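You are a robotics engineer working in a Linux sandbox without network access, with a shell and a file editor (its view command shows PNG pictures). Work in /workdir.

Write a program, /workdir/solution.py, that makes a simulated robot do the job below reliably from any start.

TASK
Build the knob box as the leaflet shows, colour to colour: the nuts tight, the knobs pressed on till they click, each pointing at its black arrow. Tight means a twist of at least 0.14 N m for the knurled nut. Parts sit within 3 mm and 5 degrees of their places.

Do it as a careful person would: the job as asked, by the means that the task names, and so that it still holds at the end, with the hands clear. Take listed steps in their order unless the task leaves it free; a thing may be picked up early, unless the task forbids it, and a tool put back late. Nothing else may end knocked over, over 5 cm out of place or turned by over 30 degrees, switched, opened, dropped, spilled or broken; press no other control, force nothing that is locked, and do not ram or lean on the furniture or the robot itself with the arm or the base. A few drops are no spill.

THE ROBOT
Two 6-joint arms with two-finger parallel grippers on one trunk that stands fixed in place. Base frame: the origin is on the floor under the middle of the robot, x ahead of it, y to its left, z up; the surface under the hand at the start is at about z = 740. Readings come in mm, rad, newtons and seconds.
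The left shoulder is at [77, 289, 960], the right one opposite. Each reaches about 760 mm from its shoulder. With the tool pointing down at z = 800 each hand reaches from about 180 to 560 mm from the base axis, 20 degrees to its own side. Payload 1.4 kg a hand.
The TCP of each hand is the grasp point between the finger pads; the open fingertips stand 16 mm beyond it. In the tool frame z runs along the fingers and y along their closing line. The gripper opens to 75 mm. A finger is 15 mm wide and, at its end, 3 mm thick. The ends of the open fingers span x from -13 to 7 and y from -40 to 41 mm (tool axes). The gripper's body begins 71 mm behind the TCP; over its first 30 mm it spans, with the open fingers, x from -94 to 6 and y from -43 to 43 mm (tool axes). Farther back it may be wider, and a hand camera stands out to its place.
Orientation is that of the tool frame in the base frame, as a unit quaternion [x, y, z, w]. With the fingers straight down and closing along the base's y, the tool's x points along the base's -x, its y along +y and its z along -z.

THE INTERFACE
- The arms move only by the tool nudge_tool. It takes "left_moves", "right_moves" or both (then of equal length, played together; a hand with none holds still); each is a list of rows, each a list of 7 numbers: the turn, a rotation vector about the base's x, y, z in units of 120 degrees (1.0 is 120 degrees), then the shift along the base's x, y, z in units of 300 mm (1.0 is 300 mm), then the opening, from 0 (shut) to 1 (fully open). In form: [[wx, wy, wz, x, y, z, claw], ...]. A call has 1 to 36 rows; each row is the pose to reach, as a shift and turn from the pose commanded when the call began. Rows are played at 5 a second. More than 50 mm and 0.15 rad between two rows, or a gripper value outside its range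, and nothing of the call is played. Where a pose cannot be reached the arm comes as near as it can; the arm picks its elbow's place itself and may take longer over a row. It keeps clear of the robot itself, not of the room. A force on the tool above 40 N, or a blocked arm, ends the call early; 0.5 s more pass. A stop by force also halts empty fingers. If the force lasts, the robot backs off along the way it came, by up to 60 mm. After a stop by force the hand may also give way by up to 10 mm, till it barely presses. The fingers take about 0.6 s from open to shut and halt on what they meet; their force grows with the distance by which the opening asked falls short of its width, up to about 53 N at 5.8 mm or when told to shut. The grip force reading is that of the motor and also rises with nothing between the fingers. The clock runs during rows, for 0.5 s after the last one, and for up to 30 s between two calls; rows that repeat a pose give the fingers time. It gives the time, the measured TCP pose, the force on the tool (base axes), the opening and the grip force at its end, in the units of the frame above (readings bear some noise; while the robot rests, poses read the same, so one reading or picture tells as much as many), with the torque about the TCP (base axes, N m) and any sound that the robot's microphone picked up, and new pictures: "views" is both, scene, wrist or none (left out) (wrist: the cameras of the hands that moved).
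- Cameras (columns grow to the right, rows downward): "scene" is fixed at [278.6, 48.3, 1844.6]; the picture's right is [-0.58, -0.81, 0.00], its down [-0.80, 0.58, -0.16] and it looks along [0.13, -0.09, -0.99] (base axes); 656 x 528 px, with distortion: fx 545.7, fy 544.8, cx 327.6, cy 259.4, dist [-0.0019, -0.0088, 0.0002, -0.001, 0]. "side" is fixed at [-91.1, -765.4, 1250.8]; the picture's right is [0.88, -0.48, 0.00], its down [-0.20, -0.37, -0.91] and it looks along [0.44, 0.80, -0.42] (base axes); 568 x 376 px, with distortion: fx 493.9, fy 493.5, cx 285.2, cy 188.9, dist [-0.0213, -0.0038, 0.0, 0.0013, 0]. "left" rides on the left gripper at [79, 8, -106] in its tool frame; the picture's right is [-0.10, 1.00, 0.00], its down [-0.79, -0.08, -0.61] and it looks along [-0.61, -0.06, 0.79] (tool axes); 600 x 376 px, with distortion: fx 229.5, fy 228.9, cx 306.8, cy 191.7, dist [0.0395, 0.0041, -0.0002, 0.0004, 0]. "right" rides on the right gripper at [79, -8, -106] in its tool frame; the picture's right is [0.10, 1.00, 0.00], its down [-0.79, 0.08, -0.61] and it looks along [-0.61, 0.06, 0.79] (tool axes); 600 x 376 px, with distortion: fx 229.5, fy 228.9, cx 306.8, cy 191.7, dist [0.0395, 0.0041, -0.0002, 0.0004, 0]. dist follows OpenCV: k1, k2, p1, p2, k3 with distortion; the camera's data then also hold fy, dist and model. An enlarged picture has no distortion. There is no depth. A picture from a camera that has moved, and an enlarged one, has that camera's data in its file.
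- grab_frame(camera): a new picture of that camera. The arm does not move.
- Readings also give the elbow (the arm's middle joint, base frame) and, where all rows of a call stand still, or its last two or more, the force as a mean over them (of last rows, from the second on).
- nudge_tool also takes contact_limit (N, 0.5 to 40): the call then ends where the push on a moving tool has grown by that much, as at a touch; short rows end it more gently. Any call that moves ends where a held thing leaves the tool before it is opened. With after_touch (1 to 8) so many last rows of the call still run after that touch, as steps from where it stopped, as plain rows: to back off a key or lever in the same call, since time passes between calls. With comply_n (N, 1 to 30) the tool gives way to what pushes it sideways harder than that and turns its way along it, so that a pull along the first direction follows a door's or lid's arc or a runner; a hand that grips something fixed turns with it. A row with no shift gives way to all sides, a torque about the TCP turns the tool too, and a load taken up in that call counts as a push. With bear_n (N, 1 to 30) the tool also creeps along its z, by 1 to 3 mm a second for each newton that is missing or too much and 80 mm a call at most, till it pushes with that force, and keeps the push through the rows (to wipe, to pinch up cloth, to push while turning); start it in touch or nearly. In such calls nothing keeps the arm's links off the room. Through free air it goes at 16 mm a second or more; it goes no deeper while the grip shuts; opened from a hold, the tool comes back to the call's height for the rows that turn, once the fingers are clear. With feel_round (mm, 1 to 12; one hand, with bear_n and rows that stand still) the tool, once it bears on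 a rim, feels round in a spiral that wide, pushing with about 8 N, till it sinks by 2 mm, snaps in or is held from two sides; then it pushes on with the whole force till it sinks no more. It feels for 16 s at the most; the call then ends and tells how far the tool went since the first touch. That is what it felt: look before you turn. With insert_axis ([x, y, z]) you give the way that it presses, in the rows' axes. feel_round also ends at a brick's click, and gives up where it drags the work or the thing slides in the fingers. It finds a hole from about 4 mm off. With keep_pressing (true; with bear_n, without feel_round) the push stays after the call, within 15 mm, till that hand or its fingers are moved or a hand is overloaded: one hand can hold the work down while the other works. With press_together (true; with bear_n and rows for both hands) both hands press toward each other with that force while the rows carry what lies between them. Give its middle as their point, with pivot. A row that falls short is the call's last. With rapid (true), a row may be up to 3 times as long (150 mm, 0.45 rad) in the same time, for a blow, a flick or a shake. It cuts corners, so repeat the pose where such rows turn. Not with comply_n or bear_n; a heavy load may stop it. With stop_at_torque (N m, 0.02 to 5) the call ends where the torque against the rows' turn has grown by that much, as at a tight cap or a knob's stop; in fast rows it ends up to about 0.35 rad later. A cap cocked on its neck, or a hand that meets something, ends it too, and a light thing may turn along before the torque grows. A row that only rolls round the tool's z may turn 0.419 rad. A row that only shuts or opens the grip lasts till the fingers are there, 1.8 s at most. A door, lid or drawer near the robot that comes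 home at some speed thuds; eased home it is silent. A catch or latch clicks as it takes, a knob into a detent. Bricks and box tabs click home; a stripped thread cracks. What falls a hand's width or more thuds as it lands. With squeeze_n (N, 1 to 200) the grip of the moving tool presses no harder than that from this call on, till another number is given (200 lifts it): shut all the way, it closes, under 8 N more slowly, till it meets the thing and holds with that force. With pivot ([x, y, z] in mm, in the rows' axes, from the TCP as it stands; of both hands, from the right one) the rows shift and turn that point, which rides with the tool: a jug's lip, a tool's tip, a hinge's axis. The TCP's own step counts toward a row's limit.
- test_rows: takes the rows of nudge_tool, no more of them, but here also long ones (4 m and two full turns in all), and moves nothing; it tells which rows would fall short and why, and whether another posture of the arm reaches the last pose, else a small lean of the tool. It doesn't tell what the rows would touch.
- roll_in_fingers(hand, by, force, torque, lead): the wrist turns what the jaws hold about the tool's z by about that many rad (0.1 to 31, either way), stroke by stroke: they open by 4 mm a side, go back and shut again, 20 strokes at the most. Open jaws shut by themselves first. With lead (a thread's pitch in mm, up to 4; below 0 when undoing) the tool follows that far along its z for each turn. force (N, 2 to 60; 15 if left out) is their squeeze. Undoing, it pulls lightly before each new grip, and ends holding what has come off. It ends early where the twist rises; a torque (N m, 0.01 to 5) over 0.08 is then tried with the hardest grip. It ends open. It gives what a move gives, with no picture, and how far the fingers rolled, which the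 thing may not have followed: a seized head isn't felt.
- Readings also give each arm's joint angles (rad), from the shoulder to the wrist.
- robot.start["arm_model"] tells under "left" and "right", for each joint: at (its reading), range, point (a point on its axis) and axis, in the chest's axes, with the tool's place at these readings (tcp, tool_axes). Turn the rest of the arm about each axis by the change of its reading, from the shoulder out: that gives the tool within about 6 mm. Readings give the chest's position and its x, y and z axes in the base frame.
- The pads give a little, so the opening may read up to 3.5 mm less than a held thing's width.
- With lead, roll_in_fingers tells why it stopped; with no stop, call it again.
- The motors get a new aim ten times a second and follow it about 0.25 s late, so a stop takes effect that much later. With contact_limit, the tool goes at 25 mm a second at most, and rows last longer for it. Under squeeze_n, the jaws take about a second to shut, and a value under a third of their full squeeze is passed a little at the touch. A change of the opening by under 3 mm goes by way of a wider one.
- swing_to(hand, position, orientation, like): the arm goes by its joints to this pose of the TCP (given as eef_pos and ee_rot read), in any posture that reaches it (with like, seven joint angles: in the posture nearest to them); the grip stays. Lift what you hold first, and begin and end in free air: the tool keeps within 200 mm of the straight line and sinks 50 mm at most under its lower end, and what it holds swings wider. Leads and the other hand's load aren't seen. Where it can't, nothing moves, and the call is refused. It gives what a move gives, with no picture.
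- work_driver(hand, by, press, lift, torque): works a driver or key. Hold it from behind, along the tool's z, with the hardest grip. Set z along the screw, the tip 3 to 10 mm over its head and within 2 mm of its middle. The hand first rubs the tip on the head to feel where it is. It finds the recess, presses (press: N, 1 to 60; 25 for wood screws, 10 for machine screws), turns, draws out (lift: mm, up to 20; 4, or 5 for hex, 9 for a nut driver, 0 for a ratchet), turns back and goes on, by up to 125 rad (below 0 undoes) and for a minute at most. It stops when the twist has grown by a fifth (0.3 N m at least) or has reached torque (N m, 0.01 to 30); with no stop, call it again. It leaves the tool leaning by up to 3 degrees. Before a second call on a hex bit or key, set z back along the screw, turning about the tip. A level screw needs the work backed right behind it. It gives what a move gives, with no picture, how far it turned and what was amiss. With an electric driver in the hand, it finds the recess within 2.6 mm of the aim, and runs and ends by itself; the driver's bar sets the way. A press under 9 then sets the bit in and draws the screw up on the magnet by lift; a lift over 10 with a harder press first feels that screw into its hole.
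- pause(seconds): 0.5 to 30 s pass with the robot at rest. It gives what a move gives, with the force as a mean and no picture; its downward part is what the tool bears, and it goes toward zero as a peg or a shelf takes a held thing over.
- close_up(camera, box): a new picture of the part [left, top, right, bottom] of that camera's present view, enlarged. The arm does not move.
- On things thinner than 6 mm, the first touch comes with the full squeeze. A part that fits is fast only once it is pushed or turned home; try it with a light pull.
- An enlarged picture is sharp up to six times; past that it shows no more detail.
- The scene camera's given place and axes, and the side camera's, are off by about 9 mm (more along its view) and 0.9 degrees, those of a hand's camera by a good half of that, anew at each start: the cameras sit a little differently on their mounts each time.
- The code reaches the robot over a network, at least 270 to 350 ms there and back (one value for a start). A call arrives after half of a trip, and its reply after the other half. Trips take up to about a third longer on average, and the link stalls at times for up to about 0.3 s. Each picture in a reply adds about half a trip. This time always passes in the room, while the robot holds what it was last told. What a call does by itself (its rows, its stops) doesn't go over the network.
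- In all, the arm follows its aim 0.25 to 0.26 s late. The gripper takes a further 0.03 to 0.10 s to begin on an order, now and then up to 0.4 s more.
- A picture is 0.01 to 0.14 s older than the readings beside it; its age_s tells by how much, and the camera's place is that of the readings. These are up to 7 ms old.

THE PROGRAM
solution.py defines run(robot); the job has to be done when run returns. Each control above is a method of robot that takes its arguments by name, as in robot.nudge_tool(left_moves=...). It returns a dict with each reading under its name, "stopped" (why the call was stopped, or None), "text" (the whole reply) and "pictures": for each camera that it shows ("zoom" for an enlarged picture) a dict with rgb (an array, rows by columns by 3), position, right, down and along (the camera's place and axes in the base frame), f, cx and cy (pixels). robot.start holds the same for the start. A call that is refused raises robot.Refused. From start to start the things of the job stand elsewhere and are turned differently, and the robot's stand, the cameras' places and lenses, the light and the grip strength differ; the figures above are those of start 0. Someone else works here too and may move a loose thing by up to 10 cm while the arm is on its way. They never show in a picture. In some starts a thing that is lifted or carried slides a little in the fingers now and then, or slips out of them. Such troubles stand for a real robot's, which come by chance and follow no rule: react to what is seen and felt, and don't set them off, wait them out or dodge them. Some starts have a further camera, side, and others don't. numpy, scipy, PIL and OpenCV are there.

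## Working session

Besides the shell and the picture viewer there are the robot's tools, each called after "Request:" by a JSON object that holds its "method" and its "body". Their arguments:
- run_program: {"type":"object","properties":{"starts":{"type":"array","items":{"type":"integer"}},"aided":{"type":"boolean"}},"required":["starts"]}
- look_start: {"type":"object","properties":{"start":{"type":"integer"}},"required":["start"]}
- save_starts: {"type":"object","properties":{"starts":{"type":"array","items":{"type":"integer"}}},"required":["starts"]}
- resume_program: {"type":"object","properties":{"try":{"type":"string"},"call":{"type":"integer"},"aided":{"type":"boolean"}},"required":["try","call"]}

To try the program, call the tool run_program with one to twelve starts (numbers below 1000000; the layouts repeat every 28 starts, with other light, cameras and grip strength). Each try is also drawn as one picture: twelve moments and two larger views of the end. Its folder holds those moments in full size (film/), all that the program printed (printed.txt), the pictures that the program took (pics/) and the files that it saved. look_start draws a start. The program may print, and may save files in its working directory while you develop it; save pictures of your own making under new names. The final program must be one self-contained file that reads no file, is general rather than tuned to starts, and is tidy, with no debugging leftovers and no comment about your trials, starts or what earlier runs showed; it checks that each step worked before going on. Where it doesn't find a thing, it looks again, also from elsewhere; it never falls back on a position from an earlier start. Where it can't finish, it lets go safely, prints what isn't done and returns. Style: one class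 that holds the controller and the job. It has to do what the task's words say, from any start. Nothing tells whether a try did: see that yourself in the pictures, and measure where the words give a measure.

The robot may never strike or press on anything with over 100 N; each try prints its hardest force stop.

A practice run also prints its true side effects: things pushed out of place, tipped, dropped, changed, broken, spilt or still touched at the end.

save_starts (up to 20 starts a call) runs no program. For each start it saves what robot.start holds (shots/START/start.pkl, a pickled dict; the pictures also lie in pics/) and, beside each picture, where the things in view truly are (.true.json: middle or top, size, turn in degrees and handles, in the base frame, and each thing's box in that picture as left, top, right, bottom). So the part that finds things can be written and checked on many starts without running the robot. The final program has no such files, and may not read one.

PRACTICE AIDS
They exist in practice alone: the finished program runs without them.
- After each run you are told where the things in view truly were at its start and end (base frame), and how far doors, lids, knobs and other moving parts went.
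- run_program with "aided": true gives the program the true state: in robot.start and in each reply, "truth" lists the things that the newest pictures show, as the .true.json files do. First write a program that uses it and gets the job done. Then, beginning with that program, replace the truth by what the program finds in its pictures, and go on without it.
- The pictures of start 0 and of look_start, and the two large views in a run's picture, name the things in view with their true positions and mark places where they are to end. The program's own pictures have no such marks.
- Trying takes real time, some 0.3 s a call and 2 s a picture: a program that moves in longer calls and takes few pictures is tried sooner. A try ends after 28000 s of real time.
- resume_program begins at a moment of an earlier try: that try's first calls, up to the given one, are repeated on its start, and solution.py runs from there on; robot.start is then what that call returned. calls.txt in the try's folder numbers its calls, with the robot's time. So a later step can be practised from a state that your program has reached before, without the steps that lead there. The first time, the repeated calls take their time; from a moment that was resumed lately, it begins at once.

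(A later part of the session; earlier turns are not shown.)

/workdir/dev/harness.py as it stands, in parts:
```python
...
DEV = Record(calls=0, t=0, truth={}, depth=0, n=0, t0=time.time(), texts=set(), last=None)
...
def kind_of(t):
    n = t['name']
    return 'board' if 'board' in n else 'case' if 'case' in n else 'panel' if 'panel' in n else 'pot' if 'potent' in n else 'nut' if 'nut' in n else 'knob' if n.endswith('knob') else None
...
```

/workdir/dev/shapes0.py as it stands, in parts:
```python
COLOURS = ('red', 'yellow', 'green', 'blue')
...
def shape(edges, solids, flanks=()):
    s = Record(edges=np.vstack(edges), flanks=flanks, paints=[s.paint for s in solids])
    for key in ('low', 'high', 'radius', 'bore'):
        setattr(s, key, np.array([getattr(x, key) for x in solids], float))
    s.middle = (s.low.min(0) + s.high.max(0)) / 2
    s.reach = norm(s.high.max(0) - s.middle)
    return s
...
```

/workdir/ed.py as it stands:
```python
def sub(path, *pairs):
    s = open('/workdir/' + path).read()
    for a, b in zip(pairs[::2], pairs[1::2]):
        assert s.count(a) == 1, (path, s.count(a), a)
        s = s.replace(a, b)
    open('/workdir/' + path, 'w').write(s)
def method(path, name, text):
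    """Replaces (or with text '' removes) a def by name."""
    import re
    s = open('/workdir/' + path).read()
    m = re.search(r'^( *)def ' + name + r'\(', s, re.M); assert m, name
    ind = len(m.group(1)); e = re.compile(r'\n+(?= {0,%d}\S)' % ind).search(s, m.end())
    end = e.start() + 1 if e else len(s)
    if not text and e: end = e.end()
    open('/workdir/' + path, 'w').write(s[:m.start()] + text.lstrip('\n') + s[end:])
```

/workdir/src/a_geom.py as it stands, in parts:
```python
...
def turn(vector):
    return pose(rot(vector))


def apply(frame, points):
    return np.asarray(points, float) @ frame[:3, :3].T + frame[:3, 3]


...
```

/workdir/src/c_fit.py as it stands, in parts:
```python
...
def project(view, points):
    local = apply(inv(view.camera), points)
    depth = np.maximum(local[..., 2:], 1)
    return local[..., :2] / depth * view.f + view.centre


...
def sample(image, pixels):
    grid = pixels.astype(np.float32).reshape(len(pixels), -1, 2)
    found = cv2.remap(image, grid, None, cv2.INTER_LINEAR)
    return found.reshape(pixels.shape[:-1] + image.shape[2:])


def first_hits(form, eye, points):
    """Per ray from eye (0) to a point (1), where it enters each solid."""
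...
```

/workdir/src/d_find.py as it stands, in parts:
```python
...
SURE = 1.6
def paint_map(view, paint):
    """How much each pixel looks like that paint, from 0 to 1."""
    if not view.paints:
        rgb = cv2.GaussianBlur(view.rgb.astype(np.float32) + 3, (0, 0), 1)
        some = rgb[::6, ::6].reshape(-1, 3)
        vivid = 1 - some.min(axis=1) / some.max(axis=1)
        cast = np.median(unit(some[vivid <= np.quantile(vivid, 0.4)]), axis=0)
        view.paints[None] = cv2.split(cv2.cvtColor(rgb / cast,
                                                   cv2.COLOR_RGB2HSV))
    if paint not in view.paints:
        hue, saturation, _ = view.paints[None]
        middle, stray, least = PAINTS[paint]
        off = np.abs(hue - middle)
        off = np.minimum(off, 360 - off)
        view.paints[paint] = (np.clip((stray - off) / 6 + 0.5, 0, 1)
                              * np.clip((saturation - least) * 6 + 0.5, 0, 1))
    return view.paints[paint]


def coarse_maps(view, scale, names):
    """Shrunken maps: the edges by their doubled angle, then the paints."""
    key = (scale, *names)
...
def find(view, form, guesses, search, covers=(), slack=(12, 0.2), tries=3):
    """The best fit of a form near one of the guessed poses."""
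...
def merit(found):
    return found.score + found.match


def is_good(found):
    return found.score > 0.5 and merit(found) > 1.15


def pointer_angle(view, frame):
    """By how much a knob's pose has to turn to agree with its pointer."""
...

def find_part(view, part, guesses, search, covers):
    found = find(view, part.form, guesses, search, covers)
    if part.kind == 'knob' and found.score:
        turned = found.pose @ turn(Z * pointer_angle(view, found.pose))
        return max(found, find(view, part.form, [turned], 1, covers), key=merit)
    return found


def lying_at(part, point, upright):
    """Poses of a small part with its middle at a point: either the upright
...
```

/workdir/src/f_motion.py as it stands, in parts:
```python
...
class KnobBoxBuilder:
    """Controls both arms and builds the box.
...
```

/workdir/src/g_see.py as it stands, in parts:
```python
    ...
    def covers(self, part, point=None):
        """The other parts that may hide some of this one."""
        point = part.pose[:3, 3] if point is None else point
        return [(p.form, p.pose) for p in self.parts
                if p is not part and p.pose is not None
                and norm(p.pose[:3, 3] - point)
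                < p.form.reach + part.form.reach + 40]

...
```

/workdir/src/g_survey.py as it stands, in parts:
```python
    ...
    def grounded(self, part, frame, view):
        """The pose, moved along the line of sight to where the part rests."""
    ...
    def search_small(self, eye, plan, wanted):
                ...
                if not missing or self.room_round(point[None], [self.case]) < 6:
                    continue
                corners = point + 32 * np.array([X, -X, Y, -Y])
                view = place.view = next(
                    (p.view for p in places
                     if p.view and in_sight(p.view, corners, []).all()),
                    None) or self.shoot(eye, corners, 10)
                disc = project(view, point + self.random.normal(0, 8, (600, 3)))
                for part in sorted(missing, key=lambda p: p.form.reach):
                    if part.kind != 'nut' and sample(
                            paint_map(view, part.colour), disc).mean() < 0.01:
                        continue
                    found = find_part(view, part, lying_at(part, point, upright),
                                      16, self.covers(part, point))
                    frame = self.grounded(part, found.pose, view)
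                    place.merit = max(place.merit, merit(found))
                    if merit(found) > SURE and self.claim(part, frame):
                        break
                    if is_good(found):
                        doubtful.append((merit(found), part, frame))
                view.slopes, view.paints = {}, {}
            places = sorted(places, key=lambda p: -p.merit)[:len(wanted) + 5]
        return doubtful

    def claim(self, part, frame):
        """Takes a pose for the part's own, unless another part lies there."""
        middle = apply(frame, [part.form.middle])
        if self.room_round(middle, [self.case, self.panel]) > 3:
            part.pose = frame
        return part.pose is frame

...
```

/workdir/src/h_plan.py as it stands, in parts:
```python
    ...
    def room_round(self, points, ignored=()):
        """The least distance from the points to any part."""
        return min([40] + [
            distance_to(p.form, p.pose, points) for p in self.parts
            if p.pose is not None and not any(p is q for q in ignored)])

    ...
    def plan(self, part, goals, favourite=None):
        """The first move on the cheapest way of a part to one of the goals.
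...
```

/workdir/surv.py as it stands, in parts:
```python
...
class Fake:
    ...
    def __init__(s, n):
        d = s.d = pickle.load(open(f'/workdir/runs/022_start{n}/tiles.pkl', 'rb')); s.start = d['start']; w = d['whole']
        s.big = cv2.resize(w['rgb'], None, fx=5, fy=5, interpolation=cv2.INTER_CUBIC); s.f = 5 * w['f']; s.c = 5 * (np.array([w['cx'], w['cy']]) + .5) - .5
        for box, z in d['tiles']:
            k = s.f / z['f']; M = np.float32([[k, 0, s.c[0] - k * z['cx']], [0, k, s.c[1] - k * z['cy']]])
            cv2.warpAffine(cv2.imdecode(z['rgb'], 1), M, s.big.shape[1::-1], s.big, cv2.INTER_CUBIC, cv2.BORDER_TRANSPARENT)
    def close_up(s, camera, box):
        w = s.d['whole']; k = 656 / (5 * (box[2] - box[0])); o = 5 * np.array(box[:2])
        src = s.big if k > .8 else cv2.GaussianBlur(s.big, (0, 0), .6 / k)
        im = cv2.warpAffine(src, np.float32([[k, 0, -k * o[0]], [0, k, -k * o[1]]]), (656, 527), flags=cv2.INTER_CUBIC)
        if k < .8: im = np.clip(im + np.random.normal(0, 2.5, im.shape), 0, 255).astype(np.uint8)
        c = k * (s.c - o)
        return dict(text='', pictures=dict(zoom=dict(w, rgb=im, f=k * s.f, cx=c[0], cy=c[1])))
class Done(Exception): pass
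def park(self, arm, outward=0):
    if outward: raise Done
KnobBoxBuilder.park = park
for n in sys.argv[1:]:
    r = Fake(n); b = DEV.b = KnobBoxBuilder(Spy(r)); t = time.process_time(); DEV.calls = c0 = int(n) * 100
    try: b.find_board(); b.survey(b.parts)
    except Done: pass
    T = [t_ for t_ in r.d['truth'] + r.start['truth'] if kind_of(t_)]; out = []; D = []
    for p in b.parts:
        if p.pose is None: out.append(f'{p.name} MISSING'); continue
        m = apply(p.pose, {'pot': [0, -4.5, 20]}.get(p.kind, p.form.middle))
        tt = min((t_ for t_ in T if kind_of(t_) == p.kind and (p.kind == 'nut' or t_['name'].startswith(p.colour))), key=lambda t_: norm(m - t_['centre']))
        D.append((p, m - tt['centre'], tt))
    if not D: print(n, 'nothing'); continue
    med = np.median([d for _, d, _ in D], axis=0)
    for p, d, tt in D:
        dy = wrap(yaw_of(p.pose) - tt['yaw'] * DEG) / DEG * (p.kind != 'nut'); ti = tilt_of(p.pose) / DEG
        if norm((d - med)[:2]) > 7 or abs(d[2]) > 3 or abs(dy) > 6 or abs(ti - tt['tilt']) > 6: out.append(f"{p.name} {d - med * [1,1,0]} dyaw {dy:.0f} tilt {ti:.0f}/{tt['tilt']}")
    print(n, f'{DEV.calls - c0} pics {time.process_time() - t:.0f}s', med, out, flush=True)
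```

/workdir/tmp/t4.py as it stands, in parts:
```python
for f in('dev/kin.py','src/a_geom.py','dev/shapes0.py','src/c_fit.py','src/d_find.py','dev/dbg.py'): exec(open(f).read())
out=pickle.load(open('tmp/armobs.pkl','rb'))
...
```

```bash
cd /workdir && python3 - <<'EOF'
from ed import *
method('src/d_find.py', 'find_part', '''
def colour_of(view, form, frame):
    """The colour that a form's coloured solids show the most of."""
    eye = apply(inv(frame), view.camera[:3, 3])
    points = np.vstack([form.skin * (k, k, 1) for k in (0.9, 0.7, 0.5)])
    hits = first_hits(form, eye, points)
    painted = np.isin(form.paints, COLOURS)[hits.argmin(axis=1)]
    pixels = project(view, apply(frame, points))
    return max(COLOURS, key=lambda c: sample(paint_map(view, c), pixels) @ painted)


def find_part(view, part, guesses, search, covers):
    found = find(view, part.form, guesses, search, covers)
    if part.kind == 'knob' and found.score > 0.3:
        turned = found.pose @ turn(Z * pointer_angle(view, found.pose))
        found = max(found, find(view, part.form, [turned], 1, covers), key=merit)
    if (part.kind in ('pot', 'knob')
            and colour_of(view, part.form, found.pose) != part.colour):
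        found.score = 0.0
    return found
''')
sub('src/g_survey.py', '''                for part in sorted(missing, key=lambda p: p.form.reach):
                    if part.kind != 'nut' and sample(
                            paint_map(view, part.colour), disc).mean() < 0.01:
                        continue
                    found = find_part(view, part, lying_at(part, point, upright),
                                      16, self.covers(part, point))
                    frame = self.grounded(part, found.pose, view)
                    place.merit = max(place.merit, merit(found))
                    if merit(found) > SURE and self.claim(part, frame):
                        break
                    if is_good(found):
                        doubtful.append((merit(found), part, frame))
''', '''                tried = [(find_part(view, p, lying_at(p, point, upright), 16,
                                    self.covers(p, point)), p)
                         for p in missing if p.kind == 'nut' or sample(
                             paint_map(view, p.colour), disc).mean() > 0.01]
                for found, part in sorted(tried, key=lambda t: merit(t[0]))[-1:]:
                    frame = self.grounded(part, found.pose, view)
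                    place.merit = merit(found)
                    if place.merit > SURE:
                        self.claim(part, frame)
                    elif is_good(found):
                        doubtful.append((place.merit, part, frame))
''')
sub('surv.py', "KnobBoxBuilder.park = park\n", """KnobBoxBuilder.park = park
_sp = spots
def spots(plan):
    P = _sp(plan); im = plan.rgb[..., ::-1].copy(); b = DEV.b
    Q = [p for p in P if apply(inv(b.board.pose), p)[1] < 190 and b.room_round(p[None]) > 6]
    for i, p in enumerate(Q[:36]):
        c = (int((p[1] + 660) / 1.5), int((p[0] - 170) / 1.5)); cv2.circle(im, c, 2, (255, 0, 255), -1); cv2.putText(im, str(i), (c[0] + 9, c[1] - 9), 0, .4, (0, 0, 255))
    cv2.imwrite(f'/workdir/tmp/plan{n}.png', im); return P
_ss = KnobBoxBuilder.search_small
def ss(self, *a):
    r = _ss(self, *a); DEV.doubt = [(round(float(m), 2), p.name, f[:2, 3].round().tolist()) for m, p, f in r if self.room_round(apply(f, [p.form.middle])) > 3]; return r
KnobBoxBuilder.search_small = ss
""", "med, out,", "med, out, DEV.doubt,", "> 7 or abs(d[2]) > 3 or abs(dy) > 6 or abs(ti - tt['tilt']) > 6", "> 12 or abs(d[2]) > 4 or abs(dy) > 12 or abs(ti - tt['tilt']) > 13")
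EOF
export OMP_NUM_THREADS=1 OPENBLAS_NUM_THREADS=1; (timeout 550 python3 surv.py 28 29 30 32 33 35 2>&1 | tail -12) & (timeout 550 python3 surv.py 36 39 41 42 43 44 2>&1 | tail -12); wait
```

```text
36 43 pics 23s [-2.  -0.2  0.1] ['red nut MISSING', 'yellow nut MISSING'] [(1.59, 'yellow nut', [447.0, -323.0])]
39 44 pics 20s [-12.2 -13.3   0.2] ['red nut MISSING', 'yellow nut MISSING', 'green knob [-3.6  1.6 -0.2] dyaw 85 tilt 89/90'] [(1.36, 'yellow nut', [621.0, 262.0]), (1.38, 'yellow nut', [462.0, 292.0]), (1.31, 'yellow nut', [463.0, 293.0]), (1.47, 'yellow nut', [621.0, 262.0]), (1.16, 'yellow nut', [647.0, -608.0])]
41 41 pics 15s [6.4 1.1 0.2] ['red nut MISSING'] [(1.37, 'red nut', [315.0, 490.0]), (1.28, 'red nut', [197.0, -148.0])]
42 38 pics 16s [-6.4  4.9  0.3] ['red nut MISSING'] [(1.23, 'red nut', [723.0, 1.0])]
43 42 pics 16s [ 1.4 -1.   0.2] ['red nut MISSING'] []
44 27 pics 17s [-7.8  3.2  0.2] [] []
28 42 pics 17s [-11.5   6.9   0.2] ['red nut MISSING'] [(1.36, 'red nut', [477.0, -253.0]), (1.35, 'red nut', [478.0, -254.0]), (1.34, 'red nut', [478.0, -254.0])]
29 39 pics 36s [-2.7 -1.9  0.2] ['yellow pot MISSING', 'red nut MISSING', 'blue nut [82.4  0.6  0.1] dyaw 0 tilt 1/0'] [(1.21, 'red nut', [552.0, 291.0]), (1.17, 'red nut', [420.0, 313.0]), (1.32, 'red nut', [552.0, 291.0]), (1.25, 'red nut', [422.0, 314.0])]
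30 43 pics 13s [-12.7   7.    0.3] ['red nut MISSING'] [(1.55, 'red nut', [432.0, -144.0])]
32 37 pics 18s [10.  -5.8  0.2] [] []
33 39 pics 15s [10.7 13.9  0.3] ['red nut MISSING'] [(1.28, 'yellow nut', [456.0, -297.0]), (1.4, 'red nut', [456.0, -297.0])]
35 38 pics 18s [15.2 -7.3  0.4] ['case [-1.4 -0.1  5.3] dyaw 0 tilt 6/0'] []
```

```bash
cd /workdir && cat > tmp/c.py <<'EOF'
import sys; sys.argv=['x','0']
src=open('/workdir/surv.py').read(); exec(src[:src.index('class Done')])
ims=[]
for n in (28,29,30,33,36,39,41,43):
    r=Fake(n)
    for t in r.d['truth']:
        if kind_of(t)=='nut' or (n==29 and t['name'].startswith('yellow pot')):
            bx=t['box']; bx=bx.get('scene',None) if isinstance(bx,dict) else bx
            s=r.start['pictures']['scene']; c=(np.array([(bx[0]+bx[2])/2-s['cx'],(bx[1]+bx[3])/2-s['cy']]))/s['f']*r.f+r.c
            im=cv2.getRectSubPix(r.big,(130,130),tuple(map(float,c)))[...,::-1].copy(); cv2.putText(im,str(n),(2,12),0,.4,(0,0,255)); ims.append(im)
while len(ims)%11: ims.append(ims[0]*0)
cv2.imwrite('/workdir/tmp/m.jpg',np.vstack([np.hstack(ims[i:i+11]) for i in range(0,len(ims),11)]))
EOF
python3 tmp/c.py && echo ok
```

```text
Traceback (most recent call last):
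  File "/workdir/tmp/c.py", line 8, in <module>
    bx=t['box']; bx=bx.get('scene',None) if isinstance(bx,dict) else bx
       ~^^^^^^^
KeyError: 'box'
```

```bash
cd /workdir && python3 - <<'EOF'
s=open('tmp/c.py').read()
i=s.index("            bx=t"); j=s.index("            im=cv2")
s=s[:i]+"            w=r.d['whole']; L=np.array([w[k] for k in ('right','down','along')])@(np.array(t['centre'])+OFF[n]-w['position']); c=L[:2]/L[2]*r.f+r.c\n"+s[j:]
s=s.replace("ims=[]","ims=[]; OFF={28:(-4,2,-10),29:(-3,-2,0),30:(-12,7,0),33:(10,14,0),36:(-2,0,0),39:(-8,-15,0),41:(4,1,0),43:(1,-1,0)}").replace("(130,130)","(150,150)")
open('tmp/c.py','w').write(s)
EOF
python3 tmp/c.py && echo ok
```

```text
ok
```

View /workdir/tmp/m.jpg

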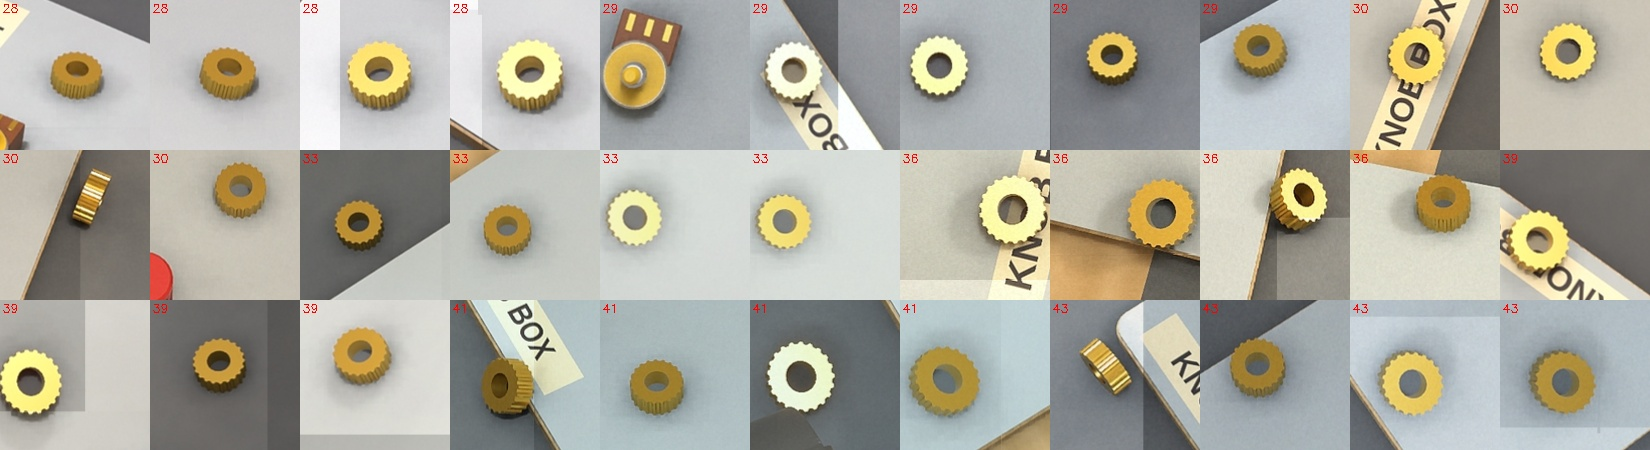

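```bash
cd /workdir && grep '^\[29' tmp/sv28/log.txt | sed 's/  */ /g; s/\[ /[/g; s/ \]/]/g; s/ d \[[^]]*\]//' | grep ' \[6[123].\.. 2[89]' | cut -d' ' -f4- ; python3 - <<'EOF'
from ed import *
sub('src/d_find.py', '''                              * np.clip((saturation - least) * 6 + 0.5, 0, 1))
''', '''                              * np.clip((saturation - least) * 6 + 0.5, 0, 1))
        if paint == 'brass':
            red, green, blue = cv2.split(view.rgb.astype(np.float32))
            view.paints[paint][(red > 240) & (green > 232)
                               & (blue < green - 10)] = 1
''')
sub('surv.py', "            cv2.warpAffine(cv2.imdecode(z['rgb'], 1), M,", "            im = cv2.imdecode(z['rgb'], 1); ref = w['rgb'][box[1]:box[3], box[0]:box[2]]; g = np.median((ref + 1.) / (cv2.resize(im, ref.shape[1::-1], interpolation=cv2.INTER_AREA) + 1.), axis=(0, 1))\n            cv2.warpAffine(np.clip(im * np.where(im.max(2, keepdims=True) > 248, 1, g), 0, 255).astype(np.uint8), M,")
EOF
```

```text
2918_099 yellow pot s0.83 m1.22 n301 [628.3 292.8 743.5] yaw-49.7 tilt0.2 0.2s
2918_100 blue nut s0.84 m1.26 n166 [627.3 293.2 768.7] yaw0.0 tilt0.6 0.0s
2918_101 yellow knob s0.63 m1.09 n199 [629.3 293.2 746.7] yaw11.1 tilt4.5 0.0s
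2918_102 yellow knob s0.73 m1.08 n200 [629.6 292.8 746.4] yaw-36.0 tilt5.3 0.0s
```

```bash
cd /workdir && ls && wc -l src/*.py dev/*.py && cat src/a_geom.py src/b_shapes.py
```

```text
build.sh
dev
dry.py
ed.py
lg
mont.py
pics
runs
shots
solution.py
src
start0
surv.py
tmp
   113 src/a_geom.py
   231 src/b_shapes.py
   176 src/c_fit.py
   245 src/d_find.py
    88 src/e_kin.py
   208 src/f_motion.py
   156 src/g_see.py
   113 src/g_survey.py
   126 src/h_plan.py
   100 src/i_job.py
   134 src/j_build.py
    26 dev/common.py
    49 dev/dbg.py
    30 dev/e1.py
    42 dev/e2.py
    44 dev/e3.py
    42 dev/e4.py
    44 dev/e5.py
   111 dev/harness.py
    79 dev/kin.py
    54 dev/shapes0.py
    44 dev/x1.py
    19 dev/x2.py
    13 dev/x3.py
    36 dev/x4.py
    28 dev/x5.py
    42 dev/x6.py
    24 dev/x7.py
     9 dev/x8.py
    15 dev/x9.py
  2441 total
"""Builds the knob box: case, potentiometers, panel, nuts and knobs.

Lengths are in mm, angles in rad. A pose is a 4 x 4 matrix. Every part is
found by fitting its shape to enlarged pictures, and every step is checked
the same way before the next one begins.
"""
from functools import cache
from itertools import product
from types import SimpleNamespace as Record

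import cv2
import numpy as np
from numpy.linalg import inv, norm
from scipy.optimize import least_squares
from scipy.spatial import ConvexHull
from scipy.spatial.transform import Rotation

# ---------------------------------------------------------------- geometry

X, Y, Z = np.eye(3)
DEG = np.pi / 180
DOWN = np.diag([-1.0, 1.0, -1.0])


def unit(v):
    return v / np.maximum(norm(v, axis=-1, keepdims=True), 1e-9)


def rot(vector):
    return Rotation.from_rotvec(vector).as_matrix()


def rotvec(matrix):
    return Rotation.from_matrix(matrix).as_rotvec()


def wrap(angle):
    return (angle + np.pi) % (2 * np.pi) - np.pi


def pose(rotation=np.eye(3), position=(0, 0, 0)):
    result = np.eye(4)
    result[:3, :3], result[:3, 3] = rotation, position
    return result


def shift(x, y, z):
    return pose(position=(x, y, z))


def turn(vector):
    return pose(rot(vector))


def apply(frame, points):
    return np.asarray(points, float) @ frame[:3, :3].T + frame[:3, 3]


def moved(frame, step):
    """The pose shifted by step[:3] and turned about itself by step[3:]."""
    return pose(rot(step[3:]) @ frame[:3, :3], frame[:3, 3] + step[:3])


def gap(goal, frame):
    """The step that moves frame to goal."""
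    return np.r_[goal[:3, 3] - frame[:3, 3],
                 rotvec(goal[:3, :3] @ frame[:3, :3].T)]


def swing(a, b):
    """The least rotation that takes direction a to direction b."""
    axis = np.cross(a, b)
    angle = np.arctan2(norm(axis), a @ b)
    return rot(unit(axis if norm(axis) > 1e-6 else np.cross(a, a[::-1] + Y))
               * angle)


def tilt_of(frame):
    return np.arccos(np.clip(frame[2, 2], -1, 1))


def yaw_of(frame):
    level = swing(frame[:3, 2], Z) @ frame[:3, 0]
    return np.arctan2(level[1], level[0])


def levelled(frame):
    return pose(rot(Z * yaw_of(frame)), frame[:3, 3])


def lifted(frame, height):
    return shift(0, 0, height) @ frame


def is_near(a, b, distance, angle):
    step = gap(a, b)
    return norm(step[:3]) < distance and norm(step[3:]) < angle * DEG


def eased(length):
    """Shares of a way that is so many rows long, gentle at both ends."""
    rows = np.arange(1, int(length) + 4)
    pace = np.minimum(np.minimum(rows, rows[::-1]), 3)
    return np.cumsum(pace) / pace.sum()


def rows_for(step):
    return max(norm(step[:3]) / 42, norm(step[3:]) / 0.13)


def straight(start, goal):
    step = gap(goal, start)
    return [moved(start, step * share) for share in eased(rows_for(step))]


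# ------------------------------------------------------- the kit's shapes

TABLE, BOARD_TOP, RAIL_TOP = 740.0, 749.0, 757.0
# Where on the board the panel lies ready, on two rails.
RAILS = np.array([0.0, -12.0])
COLOURS = ('red', 'yellow', 'green', 'blue')
SEATS = {colour: (56.0 * i - 84, 3.0) for i, colour in enumerate(COLOURS)}
# Height of each kind's underside in the finished box, over the case's foot.
LEVELS = {'case': 0.0, 'pot': 8.5, 'panel': 23.0, 'nut': 26.0, 'knob': 35.0}
# How far the hand may lean (degrees) when it puts each kind in its place.
LEANS = {'case': (-30, 50), 'pot': (-10, 34), 'panel': (-30, 50),
         'nut': (0, 0), 'knob': (0, 10)}
# Heights over its place at which each kind first meets the box, and down to
# which the hand can simply lower it.
ENTRIES = {'pot': (7, 0), 'panel': (26, 5), 'nut': (23, 7), 'knob': (14, 1)}
TIP, OPEN = 14.5, 75.0
HARDEST = 200
# The twist (N m) that has to be read on a nut: the 0.14 that are asked for,
# with the wrist's friction and the reading's noise on top.
TIGHT = 0.3


def arc(x, y, z, radius, count, start=0.0, end=2 * np.pi):
    """Edge points on a level arc, as rows of position and direction."""
    a = start + (end - start) * (np.arange(count) + 0.5) / count
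    return np.c_[x + radius * np.cos(a), y + radius * np.sin(a), z + 0 * a,
                 -np.sin(a), np.cos(a), 0 * a]


def lines(corners, counts):
    corners = np.array(corners, float)
    return np.vstack([np.c_[a + np.outer((np.arange(n) + 0.5) / n, b - a),
                            np.tile(unit(b - a), (n, 1))]
                      for a, b, n in zip(corners, corners[1:], counts)])


def oblong(x0, x1, y0, y1, z, nx, ny):
    return lines([(x0, y0, z), (x1, y0, z), (x1, y1, z), (x0, y1, z),
                  (x0, y0, z)], [nx, ny, nx, ny])


def block(x0, x1, y0, y1, z0, z1, paint=''):
    return Record(low=(x0, y0, z0), high=(x1, y1, z1), radius=0, bore=0,
                  paint=paint, flank=0)


def drum(radius, z0, z1, paint='', flank=0, bore=0):
    """An upright cylinder with so many edge points on either flank."""
    return Record(low=(-radius, -radius, z0), high=(radius, radius, z1),
                  radius=radius, bore=bore, paint=paint, flank=flank)


def walls(x0, x1, y0, y1, z0, z1, thick, paint=''):
    return [block(x0, x1, y0, y0 + thick, z0, z1, paint),
            block(x0, x1, y1 - thick, y1, z0, z1, paint),
            block(x0, x0 + thick, y0, y1, z0, z1, paint),
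            block(x1 - thick, x1, y0, y1, z0, z1, paint)]


def form_of(edges, solids):
    """A shape: the edges that it shows and the solids that it is made of."""
    form = Record(edges=np.vstack(edges), solids=solids,
                  paints=[solid.paint for solid in solids])
    for key in ('low', 'high', 'radius', 'bore'):
        setattr(form, key, np.array([getattr(s, key) for s in solids], float))
    form.centres = (form.low + form.high)[:, :2] / 2
    form.middle = (form.low.min(axis=0) + form.high.max(axis=0)) / 2
    form.reach = norm(form.high.max(axis=0) - form.middle)
    form.skin = np.vstack([
        arc(*centre, z, s.radius, 16) if s.radius else
        oblong(s.low[0], s.high[0], s.low[1], s.high[1], z,
               *(2 + np.subtract(s.high, s.low)[:2] // 8).astype(int))
        for s, centre in zip(solids, form.centres)
        for z in (s.low[2], s.high[2])])[:, :3]
    return form


def joined(forms, offsets):
    """One shape made of several, each shifted by its offset."""
    pairs = list(zip(forms, offsets))
    return form_of(
        [form.edges + np.r_[offset, 0, 0, 0] for form, offset in pairs],
        [Record(**vars(s) | {'low': s.low + offset, 'high': s.high + offset})
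         for form, offset in pairs for s in form.solids])


def board_form():
    return form_of([oblong(-350, 350, -150, 150, 9, 100, 40)],
                   [block(-350, 350, -150, 150, 0, 9)]
                   + [block(x - 4, x + 4, -50, 26, 9, 17) for x in (-56, 56)])


def case_form():
    edges = [oblong(d - 114, 114 - d, d - 30, 30 - d, 23, 50, 12)
             for d in (0, 2.5)]
    solids = [block(-114, 114, -30, 30, 0, 9),
              *walls(-114, 114, -30, 30, 0, 23, 2.5)]
    for colour, (x, y) in SEATS.items():
        edges += [oblong(x - 15.35 + d, x + 15.35 - d, d - 21.45, 18.45 - d,
                         z, 9, 12)
                  for d, z in ((0, 15.1), (1.4, 15.1), (3.1, 13.1))]
        edges += [arc(x, y, 9, 11.65, 48), arc(x, y, 9, 3.35, 20)]
        solids += walls(x - 15.35, x + 15.35, -21.45, 18.45, 9, 15.1, 2, colour)
    return form_of(edges, solids)


def panel_form():
    edges = [oblong(-113, 113, -29, 29, z, 40, 10) for z in (0, 3)]
    solids = [block(-113, 113, -29, 29, 0, 2.9)]
    for colour, (x, y) in SEATS.items():
        edges += [arc(x, y, 3, radius, 36, -42 * DEG, 222 * DEG)
                  for radius in (15.65, 18.35)]
        edges += [arc(x, y, 3, 4.85, 20),
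                  lines([(x - 3.6, 28.4, 3), (x, 22.2, 3), (x + 3.6, 28.4, 3)],
                        [4, 4])]
        solids += [block(x + dx - wide, x + dx + wide, y + dy - 8 + wide,
                         y + dy + 8 - wide, 2, 3, colour)
                   for dx, dy, wide in ((-16.6, 0, 1.5), (16.6, 0, 1.5),
                                        (0, 16.6, 6.5))]
    return form_of(edges, solids)


def pot_form(colour):
    edges = [arc(0, 0, z, radius, count) for z, radius, count in (
        (0, 12, 40), (13.8, 12, 40), (14.9, 10.95, 64), (14.9, 4.5, 20),
        (24.6, 2.9, 16), (37.8, 2.9, 12), (40, 2, 12))]
    edges += [lines([(-11, -6, z), (-11, -21, z), (11, -21, z), (11, -6, z)],
                    [10, 14, 10]) for z in (0, 12.55)]
    edges += [lines([(x, -21, 0), (x, -21, 12.5)], [6]) for x in (-11, 11)]
    edges += [oblong(x - 1.3, x + 1.3, -20.3, -14, 12.85, 1, 3)
              for x in (-7, 0, 7)]
    return form_of(edges, [
        drum(12, 0, 13.8, '', 8), drum(10.95, 13, 14.9, colour),
        drum(4.5, 14.9, 24, '', 7), drum(2.9, 24, 39, colour, 14),
        block(-11, 11, -21, -5, 0, 12.55, 'brown')])


def nut_form():
    edges = [arc(0, 0, z, radius, 48) for z in (0, 8) for radius in (10.5, 4.74)]
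    return form_of(edges, [drum(10.5, 0, 8, 'brass', 8, 4.74)])


def knob_form(colour):
    edges = [arc(0, 0, z, radius, 56)
             for z, radius in ((18, 10.68), (16.6, 11.82), (0, 11.7))]
    edges.append(lines([(-1.2, 10.5, 18.1), (-1.2, 0.9, 18.1),
                        (1.2, 0.9, 18.1), (1.2, 10.5, 18.1)], [16, 3, 16]))
    return form_of(edges, [drum(11.75, 0, 16.6, colour, 14),
                           drum(10.68, 16, 18, colour)])


def finger_outline(width, side):
    """A finger's corners in the tool frame, from its back round its tip."""
    profile = np.array([(-60, 0, -50), (-22.1, 0, -5.5), (-5.3, 0, TIP),
                        (5.9, 0, TIP), (5.9, 2.75, TIP), (5.9, 7.65, -12.6),
                        (5.9, 21, -44.5), (5.9, 26, -60)])
    return (profile + Y * (width / 2 + 0.1)) * (1, side, 1)


def fingers_form(width):
    edges = [lines(finger_outline(width, side)[1:-1], [20, 14, 6, 26, 26])
             for side in (-1, 1)]
    return form_of(edges, [block(-1, 1, -1, 1, -1, 1)])


@cache
def hand_skin(width):
    """Points on the gripper and its camera, in the tool frame."""
    points = []
    for z in TIP - np.array([0, 3, 6, 10, 14, 19, 25, 32, 40, 50, 60]):
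        back = np.interp(z, [-45, -30, TIP], [-94, -45, -5.5])
        thick = np.interp(z, [-45, -12, TIP], [21, 7.6, 2.8])
        points += product(np.linspace(back, 6, int((6 - back) / 6) + 2),
                          [s * (width / 2 + t) for s in (-1, 1)
                           for t in (0, thick)], [z])
    points += product(np.linspace(-94, 6, 8), np.linspace(-43, 43, 7), [-60])
    for x, z in ((70, -114), (90, -99), (104, -119)):
        points += [(x, y, z) for y in (-20, -7, 7, 20)]
    return np.array(points, float)


@cache
def hand_corners(width):
    skin = hand_skin(width)
    return skin[ConvexHull(skin).vertices]


def distance_to(form, frame, points):
    """The least distance from the points to a form's solids."""
    local = apply(inv(frame), points)
    local = local[norm(local - form.middle, axis=1) < form.reach + 40, None]
    if not len(local):
        return 40.0
    out = np.maximum(np.maximum(form.low - local, local - form.high), 0)
    radial = norm(local[..., :2] - form.centres, axis=-1) - form.radius
    side = np.where(form.radius > 0, np.maximum(radial, 0),
                    norm(out[..., :2], axis=-1))
    return min(np.hypot(side, out[..., 2]).min(), 40.0)


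def grasp_list(kind):
    """Ways to hold a kind of part: tool poses in the part's own frame."""
    everyway = [(a, 0, 0) for a in range(0, 360, 10)]
    leans = (0, 10, 20, 27, 34, 40, 45, 50, -10, -20, -30)
    # Width, height of the fingertips, sideways tilts, (azimuth, x, y).
    families = {
        'pot': [(9, 17, [0], everyway)],
        'nut': [(21, 2, [0], everyway)],
        'knob': [(24, 5, [0], everyway)],
        'case': [(60, 8, [0], product((0, 180), (0, -25, 25), [0])),
                 (31, 10.5, [0], product((90, 270), (-28, 28), [0]))],
        'panel': [(58, -4.5, [0, -3, 3], product(
            (0, 180), (0, -14, 14, -42, 42, -56, 56, -70, 70), [0])),
            (58, 0.4, [0], product((0, 180), (0, -14, 14), [0]))]}
    grasps = []
    for width, height, tilts, places in families[kind]:
        for (azimuth, x, y), lean, tilt in product(places, leans, tilts):
            corner = np.clip(lean / 20, -1, 1) * (3 if width < 30 else 6)
            rise = (6 - abs(corner)) * abs(np.sin(lean * DEG))
            tool = (shift(x, y, height + rise) @ turn(Z * azimuth * DEG)
                    @ turn(X * tilt * DEG) @ pose(DOWN) @ turn(-Y * lean * DEG)
                    @ shift(-corner, 0, -TIP))
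            cost = ((lean / (25 if lean > 0 else 15)) ** 2 + (x / 45) ** 2
                    + abs(tilt) / 2 + (width == 31) + 5 * (height == 0.4))
            flips = [np.eye(4), shift(0, 0, 18) @ turn(X * np.pi)]
            grasps += [Record(tool=flip @ tool, width=width, lean=lean,
                              opening=min(width + 16, OPEN), cost=cost)
                       for flip in flips[:1 + (kind == 'knob')]]
    return grasps
```

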